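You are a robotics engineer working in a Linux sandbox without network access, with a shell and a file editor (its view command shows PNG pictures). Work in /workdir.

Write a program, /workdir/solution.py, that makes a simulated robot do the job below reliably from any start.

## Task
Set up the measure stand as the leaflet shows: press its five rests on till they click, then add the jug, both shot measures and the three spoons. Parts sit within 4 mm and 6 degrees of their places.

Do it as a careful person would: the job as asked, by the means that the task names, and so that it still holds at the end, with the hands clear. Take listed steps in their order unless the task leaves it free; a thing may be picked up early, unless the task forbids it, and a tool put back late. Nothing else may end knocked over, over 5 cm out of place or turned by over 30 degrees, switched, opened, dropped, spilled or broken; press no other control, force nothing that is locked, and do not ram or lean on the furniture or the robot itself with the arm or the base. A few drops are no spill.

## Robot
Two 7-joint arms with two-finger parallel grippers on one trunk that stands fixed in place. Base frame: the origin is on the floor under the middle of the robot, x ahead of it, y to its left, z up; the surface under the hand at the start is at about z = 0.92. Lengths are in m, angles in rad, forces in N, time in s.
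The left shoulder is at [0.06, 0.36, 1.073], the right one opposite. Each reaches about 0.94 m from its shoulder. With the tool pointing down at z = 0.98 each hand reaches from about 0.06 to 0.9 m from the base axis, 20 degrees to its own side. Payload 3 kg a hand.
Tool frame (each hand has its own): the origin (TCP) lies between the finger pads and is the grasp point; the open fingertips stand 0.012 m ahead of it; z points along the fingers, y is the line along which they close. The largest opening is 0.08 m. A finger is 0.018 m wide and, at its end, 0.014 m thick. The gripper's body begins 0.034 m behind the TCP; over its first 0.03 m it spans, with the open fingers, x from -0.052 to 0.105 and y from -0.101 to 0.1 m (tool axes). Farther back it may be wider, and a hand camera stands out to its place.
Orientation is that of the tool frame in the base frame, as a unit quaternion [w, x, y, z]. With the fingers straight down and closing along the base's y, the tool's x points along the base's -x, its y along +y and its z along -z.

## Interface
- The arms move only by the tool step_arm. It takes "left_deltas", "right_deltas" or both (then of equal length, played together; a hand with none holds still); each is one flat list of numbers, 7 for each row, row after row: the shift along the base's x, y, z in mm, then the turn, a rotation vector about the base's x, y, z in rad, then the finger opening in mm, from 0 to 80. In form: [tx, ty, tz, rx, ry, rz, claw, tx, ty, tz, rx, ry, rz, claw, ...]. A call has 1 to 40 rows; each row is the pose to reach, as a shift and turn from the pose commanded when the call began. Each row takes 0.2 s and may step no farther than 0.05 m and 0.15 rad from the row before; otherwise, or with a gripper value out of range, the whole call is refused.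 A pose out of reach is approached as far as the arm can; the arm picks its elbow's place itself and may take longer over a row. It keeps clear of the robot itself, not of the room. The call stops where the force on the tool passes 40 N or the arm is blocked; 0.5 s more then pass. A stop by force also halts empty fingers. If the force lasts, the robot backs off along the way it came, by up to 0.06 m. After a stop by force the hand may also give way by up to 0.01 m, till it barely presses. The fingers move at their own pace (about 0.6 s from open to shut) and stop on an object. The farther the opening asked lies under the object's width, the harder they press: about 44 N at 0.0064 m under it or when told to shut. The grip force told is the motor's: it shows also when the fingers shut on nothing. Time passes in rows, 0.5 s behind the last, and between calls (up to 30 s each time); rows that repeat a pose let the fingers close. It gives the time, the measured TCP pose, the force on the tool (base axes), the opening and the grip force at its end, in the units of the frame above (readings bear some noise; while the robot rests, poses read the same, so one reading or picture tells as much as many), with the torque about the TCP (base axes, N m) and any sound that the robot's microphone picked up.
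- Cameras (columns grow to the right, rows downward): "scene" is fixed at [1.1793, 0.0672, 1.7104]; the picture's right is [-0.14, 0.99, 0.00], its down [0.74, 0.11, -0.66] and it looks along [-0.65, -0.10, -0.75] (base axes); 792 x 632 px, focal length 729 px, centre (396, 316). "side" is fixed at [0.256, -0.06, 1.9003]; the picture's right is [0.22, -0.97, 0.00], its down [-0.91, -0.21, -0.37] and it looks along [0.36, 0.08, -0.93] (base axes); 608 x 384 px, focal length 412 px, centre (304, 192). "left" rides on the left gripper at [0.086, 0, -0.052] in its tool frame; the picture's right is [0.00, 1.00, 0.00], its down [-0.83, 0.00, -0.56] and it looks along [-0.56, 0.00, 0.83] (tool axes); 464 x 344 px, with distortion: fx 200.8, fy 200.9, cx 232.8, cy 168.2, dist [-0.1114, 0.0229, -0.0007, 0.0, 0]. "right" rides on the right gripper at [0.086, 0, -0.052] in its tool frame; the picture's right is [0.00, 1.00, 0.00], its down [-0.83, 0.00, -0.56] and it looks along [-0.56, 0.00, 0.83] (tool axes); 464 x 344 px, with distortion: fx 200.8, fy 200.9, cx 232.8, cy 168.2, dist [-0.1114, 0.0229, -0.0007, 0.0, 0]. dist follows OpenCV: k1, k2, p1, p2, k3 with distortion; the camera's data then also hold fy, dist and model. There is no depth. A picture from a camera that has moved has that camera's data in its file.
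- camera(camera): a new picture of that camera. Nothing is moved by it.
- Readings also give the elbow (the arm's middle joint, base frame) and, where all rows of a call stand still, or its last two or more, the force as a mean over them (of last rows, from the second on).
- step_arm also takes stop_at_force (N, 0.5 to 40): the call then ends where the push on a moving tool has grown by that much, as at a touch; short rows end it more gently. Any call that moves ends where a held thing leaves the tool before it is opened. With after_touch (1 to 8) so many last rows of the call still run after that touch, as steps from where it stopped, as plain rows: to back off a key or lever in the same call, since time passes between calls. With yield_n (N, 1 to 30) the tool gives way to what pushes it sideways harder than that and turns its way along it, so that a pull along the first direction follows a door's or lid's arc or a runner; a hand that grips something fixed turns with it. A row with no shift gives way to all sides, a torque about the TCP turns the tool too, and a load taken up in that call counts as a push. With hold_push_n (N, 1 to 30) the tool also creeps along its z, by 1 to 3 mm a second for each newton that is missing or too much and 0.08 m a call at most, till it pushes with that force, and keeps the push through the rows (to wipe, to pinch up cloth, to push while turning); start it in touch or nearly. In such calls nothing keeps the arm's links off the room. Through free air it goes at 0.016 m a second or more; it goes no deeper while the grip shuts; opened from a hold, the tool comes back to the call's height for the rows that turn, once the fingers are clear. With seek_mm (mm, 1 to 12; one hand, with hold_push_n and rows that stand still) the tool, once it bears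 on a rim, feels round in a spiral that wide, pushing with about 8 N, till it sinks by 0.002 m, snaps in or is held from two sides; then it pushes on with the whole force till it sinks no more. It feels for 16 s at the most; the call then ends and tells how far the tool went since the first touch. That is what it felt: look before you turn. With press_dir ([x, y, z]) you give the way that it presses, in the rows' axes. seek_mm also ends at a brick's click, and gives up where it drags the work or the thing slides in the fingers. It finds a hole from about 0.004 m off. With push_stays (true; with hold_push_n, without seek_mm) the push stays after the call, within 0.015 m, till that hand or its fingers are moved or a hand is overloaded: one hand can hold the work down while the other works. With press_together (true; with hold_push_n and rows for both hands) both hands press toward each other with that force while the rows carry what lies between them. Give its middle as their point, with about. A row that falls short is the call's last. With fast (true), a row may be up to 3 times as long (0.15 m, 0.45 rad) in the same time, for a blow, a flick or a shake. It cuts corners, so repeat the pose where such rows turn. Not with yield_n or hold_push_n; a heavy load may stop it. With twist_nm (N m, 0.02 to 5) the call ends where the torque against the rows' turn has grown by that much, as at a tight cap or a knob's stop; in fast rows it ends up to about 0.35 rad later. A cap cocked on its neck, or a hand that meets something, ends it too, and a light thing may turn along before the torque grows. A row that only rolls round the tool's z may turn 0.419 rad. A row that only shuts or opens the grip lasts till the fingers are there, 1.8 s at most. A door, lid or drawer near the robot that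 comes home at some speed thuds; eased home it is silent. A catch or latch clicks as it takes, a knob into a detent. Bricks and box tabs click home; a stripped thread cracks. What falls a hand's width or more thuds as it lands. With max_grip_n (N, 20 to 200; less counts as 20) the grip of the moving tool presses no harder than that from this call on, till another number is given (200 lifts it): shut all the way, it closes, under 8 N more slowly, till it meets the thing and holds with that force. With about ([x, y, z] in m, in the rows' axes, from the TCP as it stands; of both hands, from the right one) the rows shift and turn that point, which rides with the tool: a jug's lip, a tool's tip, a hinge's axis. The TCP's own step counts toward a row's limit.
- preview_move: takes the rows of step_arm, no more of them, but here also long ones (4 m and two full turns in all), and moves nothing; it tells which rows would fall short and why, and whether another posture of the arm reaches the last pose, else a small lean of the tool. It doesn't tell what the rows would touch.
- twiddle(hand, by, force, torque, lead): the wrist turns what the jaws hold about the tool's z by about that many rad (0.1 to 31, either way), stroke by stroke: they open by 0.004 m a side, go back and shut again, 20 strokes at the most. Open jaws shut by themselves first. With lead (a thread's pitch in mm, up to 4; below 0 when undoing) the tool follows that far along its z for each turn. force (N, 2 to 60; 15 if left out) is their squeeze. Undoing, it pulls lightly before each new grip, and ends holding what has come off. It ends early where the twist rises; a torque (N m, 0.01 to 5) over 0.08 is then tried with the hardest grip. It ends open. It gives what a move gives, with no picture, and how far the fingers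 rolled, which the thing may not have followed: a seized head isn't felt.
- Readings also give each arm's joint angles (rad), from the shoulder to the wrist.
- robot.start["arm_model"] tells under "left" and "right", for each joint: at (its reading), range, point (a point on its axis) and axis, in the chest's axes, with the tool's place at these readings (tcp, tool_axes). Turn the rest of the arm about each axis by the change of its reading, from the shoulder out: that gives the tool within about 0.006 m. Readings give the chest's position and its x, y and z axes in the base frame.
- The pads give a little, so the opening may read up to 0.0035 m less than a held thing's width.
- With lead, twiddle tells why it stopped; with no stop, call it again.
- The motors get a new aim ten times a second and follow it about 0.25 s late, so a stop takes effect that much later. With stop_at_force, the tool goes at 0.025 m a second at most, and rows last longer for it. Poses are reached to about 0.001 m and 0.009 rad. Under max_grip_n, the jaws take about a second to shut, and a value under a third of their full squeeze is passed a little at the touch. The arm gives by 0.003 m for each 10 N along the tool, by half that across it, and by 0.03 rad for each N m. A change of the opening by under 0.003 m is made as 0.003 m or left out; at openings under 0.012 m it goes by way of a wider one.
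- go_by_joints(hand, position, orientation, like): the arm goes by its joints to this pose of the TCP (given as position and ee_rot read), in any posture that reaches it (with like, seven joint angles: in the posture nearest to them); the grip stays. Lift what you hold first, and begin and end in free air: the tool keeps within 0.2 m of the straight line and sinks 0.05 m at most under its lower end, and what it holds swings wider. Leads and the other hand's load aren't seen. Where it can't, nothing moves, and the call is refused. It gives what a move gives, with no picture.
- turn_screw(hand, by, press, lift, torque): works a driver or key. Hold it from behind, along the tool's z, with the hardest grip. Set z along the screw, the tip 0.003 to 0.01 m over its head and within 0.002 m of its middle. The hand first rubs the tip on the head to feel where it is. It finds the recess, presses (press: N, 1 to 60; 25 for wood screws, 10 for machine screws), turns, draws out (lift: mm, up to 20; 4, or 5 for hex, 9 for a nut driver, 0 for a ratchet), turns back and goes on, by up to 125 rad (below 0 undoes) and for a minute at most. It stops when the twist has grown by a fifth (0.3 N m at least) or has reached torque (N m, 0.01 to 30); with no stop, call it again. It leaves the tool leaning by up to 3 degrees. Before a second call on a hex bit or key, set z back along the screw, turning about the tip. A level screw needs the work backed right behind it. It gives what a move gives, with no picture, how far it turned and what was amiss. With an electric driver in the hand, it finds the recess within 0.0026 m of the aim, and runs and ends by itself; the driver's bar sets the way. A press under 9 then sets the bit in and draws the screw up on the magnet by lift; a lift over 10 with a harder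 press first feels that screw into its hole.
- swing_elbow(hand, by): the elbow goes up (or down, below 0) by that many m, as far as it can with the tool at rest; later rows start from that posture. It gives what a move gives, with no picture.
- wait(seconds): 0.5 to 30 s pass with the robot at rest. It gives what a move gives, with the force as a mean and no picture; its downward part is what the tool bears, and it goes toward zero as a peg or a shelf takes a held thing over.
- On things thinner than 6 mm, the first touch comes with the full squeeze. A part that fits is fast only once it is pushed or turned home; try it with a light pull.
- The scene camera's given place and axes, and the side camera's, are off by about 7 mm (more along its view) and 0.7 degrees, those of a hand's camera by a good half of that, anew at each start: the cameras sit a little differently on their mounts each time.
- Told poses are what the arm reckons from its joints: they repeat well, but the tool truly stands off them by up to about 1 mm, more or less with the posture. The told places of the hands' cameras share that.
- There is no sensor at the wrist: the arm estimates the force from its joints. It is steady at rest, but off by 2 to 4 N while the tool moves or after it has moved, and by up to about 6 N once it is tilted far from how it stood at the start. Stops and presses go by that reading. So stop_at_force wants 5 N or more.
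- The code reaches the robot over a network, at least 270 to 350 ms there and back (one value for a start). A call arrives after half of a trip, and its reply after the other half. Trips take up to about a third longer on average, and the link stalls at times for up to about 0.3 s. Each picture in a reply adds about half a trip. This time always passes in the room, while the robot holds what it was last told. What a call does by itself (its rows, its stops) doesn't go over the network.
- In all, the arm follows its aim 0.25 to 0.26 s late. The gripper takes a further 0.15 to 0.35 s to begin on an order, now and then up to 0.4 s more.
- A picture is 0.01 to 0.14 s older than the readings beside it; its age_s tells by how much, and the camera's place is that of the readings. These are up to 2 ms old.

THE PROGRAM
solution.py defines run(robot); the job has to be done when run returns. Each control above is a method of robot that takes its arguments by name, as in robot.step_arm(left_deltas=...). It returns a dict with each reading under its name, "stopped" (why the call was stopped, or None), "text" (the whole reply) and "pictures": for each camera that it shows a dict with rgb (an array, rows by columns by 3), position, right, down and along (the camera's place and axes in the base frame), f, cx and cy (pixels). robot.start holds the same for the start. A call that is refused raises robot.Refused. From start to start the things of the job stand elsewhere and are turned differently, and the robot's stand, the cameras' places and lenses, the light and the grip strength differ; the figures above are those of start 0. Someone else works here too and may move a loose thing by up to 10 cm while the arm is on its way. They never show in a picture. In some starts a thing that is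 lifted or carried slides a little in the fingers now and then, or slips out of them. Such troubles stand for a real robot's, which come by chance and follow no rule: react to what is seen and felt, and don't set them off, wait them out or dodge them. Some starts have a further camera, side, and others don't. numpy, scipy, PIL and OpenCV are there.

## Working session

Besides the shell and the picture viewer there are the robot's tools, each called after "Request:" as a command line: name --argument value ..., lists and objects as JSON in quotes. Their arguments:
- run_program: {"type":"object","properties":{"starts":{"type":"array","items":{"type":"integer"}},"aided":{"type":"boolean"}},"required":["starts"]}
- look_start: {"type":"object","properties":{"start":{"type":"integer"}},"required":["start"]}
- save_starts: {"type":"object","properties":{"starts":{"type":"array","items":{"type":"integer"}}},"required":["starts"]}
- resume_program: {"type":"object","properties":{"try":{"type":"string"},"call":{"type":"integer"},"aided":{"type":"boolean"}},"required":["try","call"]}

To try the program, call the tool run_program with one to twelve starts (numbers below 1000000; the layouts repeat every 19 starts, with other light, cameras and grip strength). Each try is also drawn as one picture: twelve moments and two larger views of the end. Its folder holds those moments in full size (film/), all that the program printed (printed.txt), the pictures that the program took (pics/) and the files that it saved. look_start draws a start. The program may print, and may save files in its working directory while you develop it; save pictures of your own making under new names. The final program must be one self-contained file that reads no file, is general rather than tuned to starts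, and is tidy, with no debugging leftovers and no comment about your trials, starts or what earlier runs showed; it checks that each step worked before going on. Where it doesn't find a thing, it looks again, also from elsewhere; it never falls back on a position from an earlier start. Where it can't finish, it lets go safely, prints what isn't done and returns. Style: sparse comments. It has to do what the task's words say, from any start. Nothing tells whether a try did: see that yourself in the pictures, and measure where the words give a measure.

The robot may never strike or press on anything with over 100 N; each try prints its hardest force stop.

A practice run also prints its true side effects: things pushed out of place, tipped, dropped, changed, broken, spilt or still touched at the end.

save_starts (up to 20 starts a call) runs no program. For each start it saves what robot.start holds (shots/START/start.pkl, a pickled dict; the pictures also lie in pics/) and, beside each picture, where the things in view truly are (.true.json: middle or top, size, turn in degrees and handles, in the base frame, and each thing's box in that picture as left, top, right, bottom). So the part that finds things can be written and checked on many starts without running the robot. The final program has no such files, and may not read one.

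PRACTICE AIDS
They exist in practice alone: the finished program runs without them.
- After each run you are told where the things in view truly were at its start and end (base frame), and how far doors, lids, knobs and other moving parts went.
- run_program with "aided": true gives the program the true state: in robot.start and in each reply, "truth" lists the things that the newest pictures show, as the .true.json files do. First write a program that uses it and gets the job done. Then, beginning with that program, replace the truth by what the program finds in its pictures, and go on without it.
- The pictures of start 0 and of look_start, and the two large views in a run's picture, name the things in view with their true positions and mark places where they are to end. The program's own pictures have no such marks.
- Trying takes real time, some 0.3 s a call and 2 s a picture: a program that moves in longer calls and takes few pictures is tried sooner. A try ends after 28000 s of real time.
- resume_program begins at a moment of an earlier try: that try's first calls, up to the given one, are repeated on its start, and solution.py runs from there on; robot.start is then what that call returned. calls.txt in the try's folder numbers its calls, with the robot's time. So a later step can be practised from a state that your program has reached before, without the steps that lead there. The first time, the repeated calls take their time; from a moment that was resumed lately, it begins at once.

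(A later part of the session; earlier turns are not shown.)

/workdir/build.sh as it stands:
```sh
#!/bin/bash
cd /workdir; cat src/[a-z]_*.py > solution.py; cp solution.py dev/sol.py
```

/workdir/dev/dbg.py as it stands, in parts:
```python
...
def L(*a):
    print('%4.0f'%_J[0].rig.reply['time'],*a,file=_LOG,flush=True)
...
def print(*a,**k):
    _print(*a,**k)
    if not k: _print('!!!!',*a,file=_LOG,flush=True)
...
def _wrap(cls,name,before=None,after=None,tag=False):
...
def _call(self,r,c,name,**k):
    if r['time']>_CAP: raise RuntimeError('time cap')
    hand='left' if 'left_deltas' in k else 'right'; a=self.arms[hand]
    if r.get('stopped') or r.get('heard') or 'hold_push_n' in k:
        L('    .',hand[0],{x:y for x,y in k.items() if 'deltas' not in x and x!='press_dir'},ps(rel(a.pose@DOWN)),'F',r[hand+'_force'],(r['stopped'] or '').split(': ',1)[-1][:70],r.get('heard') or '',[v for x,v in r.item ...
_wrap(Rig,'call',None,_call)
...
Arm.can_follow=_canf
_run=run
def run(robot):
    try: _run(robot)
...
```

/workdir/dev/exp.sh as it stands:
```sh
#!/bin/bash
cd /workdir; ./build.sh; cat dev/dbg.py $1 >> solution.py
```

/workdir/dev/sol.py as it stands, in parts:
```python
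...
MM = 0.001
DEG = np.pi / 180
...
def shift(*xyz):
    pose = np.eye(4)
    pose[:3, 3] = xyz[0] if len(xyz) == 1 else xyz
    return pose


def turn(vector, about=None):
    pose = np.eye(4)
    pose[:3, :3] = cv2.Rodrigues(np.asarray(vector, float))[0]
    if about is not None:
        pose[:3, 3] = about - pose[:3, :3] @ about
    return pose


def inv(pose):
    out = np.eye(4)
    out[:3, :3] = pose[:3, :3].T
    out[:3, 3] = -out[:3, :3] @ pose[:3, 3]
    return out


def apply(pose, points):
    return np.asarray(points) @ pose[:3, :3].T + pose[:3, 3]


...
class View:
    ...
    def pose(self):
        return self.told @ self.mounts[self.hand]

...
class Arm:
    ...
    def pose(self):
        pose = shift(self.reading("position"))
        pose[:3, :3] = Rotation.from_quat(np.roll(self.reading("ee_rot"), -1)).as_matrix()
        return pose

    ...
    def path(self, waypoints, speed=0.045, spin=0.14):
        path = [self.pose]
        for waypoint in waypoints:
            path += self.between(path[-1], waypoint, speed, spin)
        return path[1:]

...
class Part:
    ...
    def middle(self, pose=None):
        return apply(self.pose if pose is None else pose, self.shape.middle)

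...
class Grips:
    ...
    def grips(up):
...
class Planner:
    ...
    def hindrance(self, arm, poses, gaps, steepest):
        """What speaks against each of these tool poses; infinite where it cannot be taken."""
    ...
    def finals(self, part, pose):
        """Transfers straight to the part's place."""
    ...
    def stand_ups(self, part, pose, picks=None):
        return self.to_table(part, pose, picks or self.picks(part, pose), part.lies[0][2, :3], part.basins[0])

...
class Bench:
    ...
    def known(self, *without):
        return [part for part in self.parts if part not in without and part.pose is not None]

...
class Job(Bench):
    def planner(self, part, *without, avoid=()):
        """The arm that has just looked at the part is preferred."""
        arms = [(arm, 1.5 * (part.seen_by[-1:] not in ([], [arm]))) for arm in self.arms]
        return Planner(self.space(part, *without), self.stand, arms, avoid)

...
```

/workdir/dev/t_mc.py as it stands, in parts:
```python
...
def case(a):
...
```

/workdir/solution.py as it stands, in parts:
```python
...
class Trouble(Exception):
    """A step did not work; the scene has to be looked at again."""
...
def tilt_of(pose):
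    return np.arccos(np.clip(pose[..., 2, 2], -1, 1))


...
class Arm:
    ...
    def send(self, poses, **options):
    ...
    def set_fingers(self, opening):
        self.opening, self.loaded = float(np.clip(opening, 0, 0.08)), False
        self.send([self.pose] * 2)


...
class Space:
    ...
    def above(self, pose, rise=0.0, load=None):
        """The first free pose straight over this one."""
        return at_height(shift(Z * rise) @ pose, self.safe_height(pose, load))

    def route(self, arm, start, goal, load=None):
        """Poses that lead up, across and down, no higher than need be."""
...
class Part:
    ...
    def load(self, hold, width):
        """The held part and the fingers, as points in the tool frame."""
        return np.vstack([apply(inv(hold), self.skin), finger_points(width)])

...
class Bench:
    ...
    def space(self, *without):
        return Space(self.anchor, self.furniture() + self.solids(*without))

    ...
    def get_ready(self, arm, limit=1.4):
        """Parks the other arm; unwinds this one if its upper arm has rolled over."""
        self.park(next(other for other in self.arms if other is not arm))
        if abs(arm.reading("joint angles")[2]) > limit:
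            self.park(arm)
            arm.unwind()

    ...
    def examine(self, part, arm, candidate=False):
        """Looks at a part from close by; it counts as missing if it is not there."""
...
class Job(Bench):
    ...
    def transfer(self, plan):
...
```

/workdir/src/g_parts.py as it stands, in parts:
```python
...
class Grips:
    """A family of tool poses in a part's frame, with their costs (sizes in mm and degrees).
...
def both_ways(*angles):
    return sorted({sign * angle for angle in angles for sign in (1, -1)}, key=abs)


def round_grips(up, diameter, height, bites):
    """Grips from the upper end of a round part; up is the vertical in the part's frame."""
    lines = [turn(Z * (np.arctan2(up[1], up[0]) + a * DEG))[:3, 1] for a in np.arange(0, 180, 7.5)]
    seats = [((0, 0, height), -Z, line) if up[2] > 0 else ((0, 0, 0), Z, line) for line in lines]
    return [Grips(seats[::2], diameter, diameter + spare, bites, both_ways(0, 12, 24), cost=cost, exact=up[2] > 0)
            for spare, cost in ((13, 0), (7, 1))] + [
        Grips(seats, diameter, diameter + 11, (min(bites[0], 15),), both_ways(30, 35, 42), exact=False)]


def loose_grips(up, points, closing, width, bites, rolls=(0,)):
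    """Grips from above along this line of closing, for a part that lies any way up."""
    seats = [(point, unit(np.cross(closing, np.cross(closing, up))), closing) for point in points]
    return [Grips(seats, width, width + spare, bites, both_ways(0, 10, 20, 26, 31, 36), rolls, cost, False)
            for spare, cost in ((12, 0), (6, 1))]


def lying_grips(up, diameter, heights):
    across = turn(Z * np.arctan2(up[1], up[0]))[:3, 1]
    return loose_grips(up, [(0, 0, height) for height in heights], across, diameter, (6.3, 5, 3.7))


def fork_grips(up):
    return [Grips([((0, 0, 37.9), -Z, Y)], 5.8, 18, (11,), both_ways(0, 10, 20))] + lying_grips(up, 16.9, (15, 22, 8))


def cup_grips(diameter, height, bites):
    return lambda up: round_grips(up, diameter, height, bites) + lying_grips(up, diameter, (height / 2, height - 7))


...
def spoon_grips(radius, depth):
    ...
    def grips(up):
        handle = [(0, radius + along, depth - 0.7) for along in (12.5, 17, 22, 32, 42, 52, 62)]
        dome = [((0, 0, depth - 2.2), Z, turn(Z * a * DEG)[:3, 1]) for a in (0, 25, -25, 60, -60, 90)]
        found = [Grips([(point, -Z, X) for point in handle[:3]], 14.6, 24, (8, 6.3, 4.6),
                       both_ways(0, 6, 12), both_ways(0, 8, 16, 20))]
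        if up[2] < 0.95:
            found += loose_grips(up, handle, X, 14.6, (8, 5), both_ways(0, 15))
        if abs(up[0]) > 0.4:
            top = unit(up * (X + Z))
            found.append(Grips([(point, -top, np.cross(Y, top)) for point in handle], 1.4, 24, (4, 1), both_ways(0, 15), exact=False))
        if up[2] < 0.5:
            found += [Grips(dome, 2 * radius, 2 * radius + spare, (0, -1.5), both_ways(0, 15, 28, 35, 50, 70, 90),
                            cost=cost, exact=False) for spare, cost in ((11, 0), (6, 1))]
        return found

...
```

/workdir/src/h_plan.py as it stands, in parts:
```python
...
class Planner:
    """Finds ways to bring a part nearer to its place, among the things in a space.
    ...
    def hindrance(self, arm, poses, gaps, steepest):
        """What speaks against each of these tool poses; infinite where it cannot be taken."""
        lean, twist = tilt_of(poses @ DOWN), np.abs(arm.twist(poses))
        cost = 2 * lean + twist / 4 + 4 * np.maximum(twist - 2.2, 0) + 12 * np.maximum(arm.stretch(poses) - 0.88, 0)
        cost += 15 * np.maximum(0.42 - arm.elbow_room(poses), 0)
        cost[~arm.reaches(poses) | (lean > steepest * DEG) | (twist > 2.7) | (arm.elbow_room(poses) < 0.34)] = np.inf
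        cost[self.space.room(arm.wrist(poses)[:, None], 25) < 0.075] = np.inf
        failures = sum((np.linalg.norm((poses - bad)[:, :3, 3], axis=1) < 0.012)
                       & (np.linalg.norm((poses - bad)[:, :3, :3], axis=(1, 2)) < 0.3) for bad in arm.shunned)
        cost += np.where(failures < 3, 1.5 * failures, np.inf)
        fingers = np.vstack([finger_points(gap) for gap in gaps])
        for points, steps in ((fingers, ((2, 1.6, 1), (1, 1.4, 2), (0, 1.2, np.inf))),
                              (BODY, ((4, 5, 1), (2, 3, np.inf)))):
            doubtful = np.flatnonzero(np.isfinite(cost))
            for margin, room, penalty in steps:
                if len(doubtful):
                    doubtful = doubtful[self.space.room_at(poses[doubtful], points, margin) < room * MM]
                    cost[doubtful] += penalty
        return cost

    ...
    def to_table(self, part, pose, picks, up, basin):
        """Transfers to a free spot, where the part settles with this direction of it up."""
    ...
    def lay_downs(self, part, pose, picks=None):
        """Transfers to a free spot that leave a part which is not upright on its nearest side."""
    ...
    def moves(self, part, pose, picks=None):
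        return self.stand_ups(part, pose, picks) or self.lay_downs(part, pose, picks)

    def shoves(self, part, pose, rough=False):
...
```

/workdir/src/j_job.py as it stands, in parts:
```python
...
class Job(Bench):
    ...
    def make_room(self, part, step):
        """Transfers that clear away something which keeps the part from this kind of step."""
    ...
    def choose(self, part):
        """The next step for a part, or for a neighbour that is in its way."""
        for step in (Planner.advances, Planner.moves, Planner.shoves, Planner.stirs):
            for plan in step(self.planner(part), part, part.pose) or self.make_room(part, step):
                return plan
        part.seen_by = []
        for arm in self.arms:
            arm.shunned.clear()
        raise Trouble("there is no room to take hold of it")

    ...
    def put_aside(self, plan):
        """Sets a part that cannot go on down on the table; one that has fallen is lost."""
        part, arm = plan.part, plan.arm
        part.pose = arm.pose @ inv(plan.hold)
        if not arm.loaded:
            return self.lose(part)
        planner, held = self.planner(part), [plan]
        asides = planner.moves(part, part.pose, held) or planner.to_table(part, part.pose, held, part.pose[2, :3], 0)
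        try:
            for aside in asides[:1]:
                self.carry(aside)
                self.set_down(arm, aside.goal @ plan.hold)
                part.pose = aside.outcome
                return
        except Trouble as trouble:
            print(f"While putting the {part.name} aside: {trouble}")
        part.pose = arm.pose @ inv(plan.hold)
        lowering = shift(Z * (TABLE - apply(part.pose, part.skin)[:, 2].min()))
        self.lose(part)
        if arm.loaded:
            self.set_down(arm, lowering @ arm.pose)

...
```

```bash
cd /workdir/dev && export OMP_NUM_THREADS=1 && cat > /tmp/t.py <<'E'
import sys; sys.path.insert(0,'/workdir/dev'); sys.path.insert(0,'/workdir')
import t_mc
from t_mc import *
def dbg(j,parts):
    part=parts[0]; pl=j.planner(part); goal=j.stand@part.place
    G=part.grips(Z)[0]
    for arm in j.arms:
        c=pl.hindrance(arm,goal@G.poses,(G.width,G.opening),35); ok=np.isfinite(c); print(arm.hand,ok.sum(),[(ps(h),round(x,1)) for h,x in zip(G.poses[ok],c[ok])][:3])
        for spot in ((-340,40),(-280,140),(-200,200)):
            print(spot,[int(np.isfinite(pl.hindrance(arm,j.stand@shift(*(np.array(spot)*MM),0)@turn(Z*y*DEG)@part.lies[0]@G.poses[ok],(G.width,G.opening),45)).sum()) if ok.any() else 0 for y in range(-180,180,30)])
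    for p in pl.stand_ups(part,part.pose): print(ps(inv(j.stand)@p.outcome),len(pl.finals(part,p.outcome)))
    print([(p.name[:3],np.round(apply(inv(j.stand),p.middle())[:2]*1000)) for p in j.known()])
    return '(F)'
t_mc.play=dbg
case((5,3))
E
python3 /tmp/t.py | cut -c1-420
```

```text
right 34 [('[-1.1 32.4 24.1] yaw -90.0 tilt 164.0', np.float64(2.7)), ('[-1.4 32.4 24.1] yaw -90.0 tilt 160.0', np.float64(2.8)), ('[-1.7 32.4 24.9] yaw -56.9 tilt 159.2', np.float64(1.8))]
(-340, 40) [0, 0, 0, 0, 0, 0, 0, 0, 0, 0, 0, 0]
(-280, 140) [0, 0, 0, 0, 0, 0, 0, 0, 0, 0, 0, 0]
(-200, 200) [0, 0, 0, 0, 0, 0, 0, 0, 0, 0, 0, 0]
left 43 [('[-1.1 32.4 24.1] yaw 90.0 tilt 164.0', np.float64(2.6)), ('[-1.4 32.4 24.1] yaw 90.0 tilt 160.0', np.float64(2.7)), ('[-1.7 32.4 24.9] yaw 123.1 tilt 159.2', np.float64(1.8))]
(-340, 40) [0, 0, 0, 0, 0, 0, 0, 0, 0, 0, 0, 0]
(-280, 140) [0, 0, 0, 0, 0, 0, 0, 0, 0, 0, 0, 0]
(-200, 200) [0, 0, 0, 0, 0, 0, 0, 0, 0, 0, 0, 0]
[-348.9   75.3    0.4] yaw -165.9 tilt 12.4 0
[-371.3   58.7    0.4] yaw -120.9 tilt 12.4 0
[-330.    75.     0.4] yaw 164.1 tilt 12.4 0
[-339.4   -3.6    0.4] yaw 179.1 tilt 12.4 0
[-371.8   22.3    0.4] yaw -60.9 tilt 12.4 0
[-330.    -5.     0.4] yaw 164.1 tilt 12.4 0
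[-371.3  -21.3    0.4] yaw -120.9 tilt 12.4 0
[-304.7   48.9    0.4] yaw 104.1 tilt 12.4 0
[-304.7  -31.1    0.4] yaw 104.1 tilt 12.4 0
[-371.8  -57.7    0.4] yaw -60.9 tilt 12.4 0
[-313.8  -94.6    0.4] yaw 134.1 tilt 12.4 0
[-371.3  138.7    0.4] yaw -120.9 tilt 12.4 0
[-314.6   13.8    0.5] yaw 44.1 tilt 12.4 0
[-304.7 -111.1    0.4] yaw 104.1 tilt 12.4 0
[-314.6  -66.2    0.5] yaw 44.1 tilt 12.4 0
[-371.8  102.3    0.4] yaw -60.9 tilt 12.4 0
[-366.2 -145.4    0.4] yaw -45.9 tilt 12.4 0
[-314.6 -146.2    0.5] yaw 44.1 tilt 12.4 0
[('for', array([-52.,  90.])), ('for', array([-52., -60.])), ('han', array([ 14., -75.])), ('sma', array([ -10., -135.])), ('lar', array([  37., -135.])), ('tab', array([-125.,  146.])), ('tea', array([-151.,  220.])), ('bar', array([-93., -40.])), ('sin', array([ 52., 349.])), ('dou', array([-175.,   90.])), ('jug', array([-64., 518.]))]
```

```bash
cd /workdir && cat > dev/ed.py <<'E'
def sub(f,a,b):
    f='/workdir/'+f; s=open(f).read(); assert s.count(a)==1,(f,a,s.count(a)); open(f,'w').write(s.replace(a,b))
def between(f,a,b,new):
    f='/workdir/'+f; s=open(f).read(); i=s.index(a); k=s.index(b,i) if b else len(s); open(f,'w').write(s[:i]+new+s[k:])
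E
cd dev && python3 - <<'E'
from ed import *
sub('src/g_parts.py','''14.6, 24, (8, 6.3, 4.6),
                       both_ways(0, 6, 12), both_ways(0, 8, 16, 20))]''','''14.6, 23, (8, 6.3, 4.6),
                       both_ways(0, 6, 12), both_ways(0, 8, 14, 17, 20))]''')
sub('src/h_plan.py','((2, 1.6, 1), (1, 1.4, 2), (0, 1.2, np.inf))','((2, 1.6, 1), (1, 1.4, 2), (0, 1.2, 3), (0, 0, np.inf))')
sub('src/g_parts.py','''def lying_grips(up, diameter, heights):
    across = turn(Z * np.arctan2(up[1], up[0]))[:3, 1]
    return loose_grips(up, [(0, 0, height) for height in heights], across, diameter, (6.3, 5, 3.7))
''','''def lying_grips(up, diameter, length, heights):
    """Across a round part that lies on its side, or else by its two ends."""
    across = turn(Z * np.arctan2(up[1], up[0]))[:3, 1]
    found = loose_grips(up, [(0, 0, height) for height in heights], across, diameter, (6.3, 5, 3.7))
    if abs(up[2]) < 0.5 and length < 60:
        found += loose_grips(up, [(0, 0, length / 2)], Z, length, (6.3, 3.7), cost=3)
    return found
''')
sub('src/g_parts.py','def loose_grips(up, points, closing, width, bites, rolls=(0,)):','def loose_grips(up, points, closing, width, bites, rolls=(0,), cost=0):')
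sub('src/g_parts.py','''rolls, cost, False)
            for spare, cost in ((12, 0), (6, 1))]''','''rolls, cost + tight, False)
            for spare, tight in ((12, 0), (6, 1))]''')
sub('src/g_parts.py','lying_grips(up, 16.9, (15, 22, 8))','lying_grips(up, 16.9, 37.9, (15, 22, 8))')
sub('src/g_parts.py','lying_grips(up, diameter, (height / 2, height - 7))','lying_grips(up, diameter, height, (height / 2, height - 7))')
sub('src/g_parts.py','''both_ways(30, 35, 42), exact=False)]
''','''both_ways(30, 35, 42), exact=False),
        Grips(seats[::2], diameter, diameter + 11, (11, 8), both_ways(0, 20), both_ways(14, 24), 3, False)]
''')
sub('src/h_plan.py','''        return self.stand_ups(part, pose, picks) or self.lay_downs(part, pose, picks)
''','''        """Transfers to a free spot, however the part comes to lie there."""
        picks = picks or self.picks(part, pose)
        return (self.stand_ups(part, pose, picks) or self.lay_downs(part, pose, picks)
                or self.to_table(part, pose, picks, pose[2, :3], 0))
''')
sub('src/j_job.py','''        planner, held = self.planner(part), [plan]
        asides = planner.moves(part, part.pose, held) or planner.to_table(part, part.pose, held, part.pose[2, :3], 0)
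        try:
            for aside in asides[:1]:''','''        try:
            for aside in self.planner(part).moves(part, part.pose, [plan])[:1]:''')
sub('src/j_job.py','''            for plan in step(self.planner(part), part, part.pose) or self.make_room(part, step):
''','''            planner = self.planner(part, avoid=[part.middle()] * (step is Planner.moves))
            for plan in step(planner, part, part.pose) or self.make_room(part, step):
''')
E
cd .. && ./build.sh && cd dev && export OMP_NUM_THREADS=1 && timeout 570 python3 t_mc.py "[(k,s) for s in range(3,33) for k in (0,2,3,4,5,6,8)]"
```

```text
(4, 9) lie0 [  34. -105.]  | la NONE!!! 2s
(0, 21) lie3 [ 64. 196.]  | fo NONE!!! 3s
0 30 [0.03 2.3  1.29]
2 30 [0.   2.17 2.65]
3 30 [0.   2.17 2.65]
4 30 [0.03 1.97 2.12]
5 30 [0.   1.67 1.39]
6 30 [0.   1.87 1.9 ]
8 30 [0.   1.67 0.92]
```

```bash
cd /workdir && cat > dev/drop.py <<'E'

_DROPPED={}; _RNG=np.random.default_rng(int(_time.time()*1e6)%2**32); _PDROP=0.45; _CAP=2700
_carry=Job.carry
def _carry2(self,plan):
    part=plan.part
    if plan.final and part not in _DROPPED and part.name in _WHICH:
        _DROPPED[part]=1
        if _RNG.random()<_PDROP:
            arm=plan.arm; space,load=self.space(part),part.load(plan.hold,plan.width)
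            way=arm.path(space.route(arm,arm.pose,space.above(plan.goal@plan.hold,0.012,load),load))
            arm.send(way[:max(int(_RNG.uniform(0.15,1.1)*len(way)),1)])
            L('DROP injected'); arm.set_fingers(min(arm.gap+0.007,0.08)); arm.set_fingers(0)
            if arm.empty: raise Trouble('it slipped out of the fingers')
            arm.loaded=True
    _carry(self,plan)
Job.carry=_carry2
_WHICH=set(_TN)-{'jug'}
E
cat > dev/flip.py <<'E'

_ts=Job.take_stock
def _flips(job):
    _ts(job)
    if _RNG.random()>0.25: return
    global _PDROP; _PDROP=0.15; L('MODE flip')
    part=job.parts[[8,8,3][_RNG.integers(3)]]
    try:
        for up,basin in ((Z,0),(X,part.basins[1]),(-Z,part.basins[0])):
            for _ in range(3):
                pl=job.planner(part); plan=pl.to_table(part,part.pose,pl.picks(part,part.pose),up,basin)
                if not plan: raise Trouble('no flip plan')
                if plan[0].arm in part.seen_by: break
                job.examine(part,plan[0].arm)
            job.get_ready(plan[0].arm); job.transfer(plan[0]); part.fell=True
        job.examine(part,plan[0].arm)
    except Exception as e: L('FLIP failed',repr(e))
Job.take_stock=_flips
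E
cd dev && python3 - <<'E'
from ed import *
sub('dev/dbg.py','''    hand='left' if 'left_deltas' in k else 'right'; a=self.arms[hand]
''','''    hand='left' if 'left_deltas' in k else 'right'; a=self.arms[hand]
    if r[hand+'_elbow'][2]<_EL[0]-0.01: _EL[0]=r[hand+'_elbow'][2]; L('  ELBOW',hand,r[hand+'_elbow'])
''')
sub('dev/dbg.py','_SC=[]\n','_SC=[]; _EL=[1.2]\n')
sub('dev/dbg.py','_run=run\n','''_wrap(Part,'wrong_end_up',None,lambda p,r,c,pose,v:L('  SENSE',p.name,'#%d'%len(_SHOTS),'t%.0f'%(tilt_of(pose)/DEG),r))
_wrap(Job,'ease_in',lambda s,p,seat:L('  EASE'),lambda s,r,c,pl,seat:L('  eased',np.round((pl.arm.pose-seat)[:3,3]*1000,1)))
_wrap(Job,'choose',lambda s,p:_time.process_time(),lambda s,r,c,p:_time.process_time()-c>15 and L('  choose %.0fs'%(_time.process_time()-c)))
_run=run
''')
E
cd .. && cat > dev/sum.sh <<'E'
#!/bin/bash
# sum.sh RUN : troubles and oddities per start
for d in /workdir/runs/$1*; do echo "== $(basename $d) $(tail -1 $d/log.txt) T$(grep -c 'FINAL\|MOVE\|SHOVE' $d/log.txt)"; grep "^!!!!\|DOUBT\|EASE\|LOSE\|ELBOW\|choose\|limit\|Error" $d/log.txt | grep -v "stand is set up" | sed -e 's/^!!!! //; s/^ *//' | cut -c1-${W:-70} | uniq | head -${N:-8} | tr '\n' ';'; echo; done
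E
chmod +x dev/sum.sh; dev/exp.sh; python3 -c "
import solution"; rm -f log.txt
```

```text
(no output)
```

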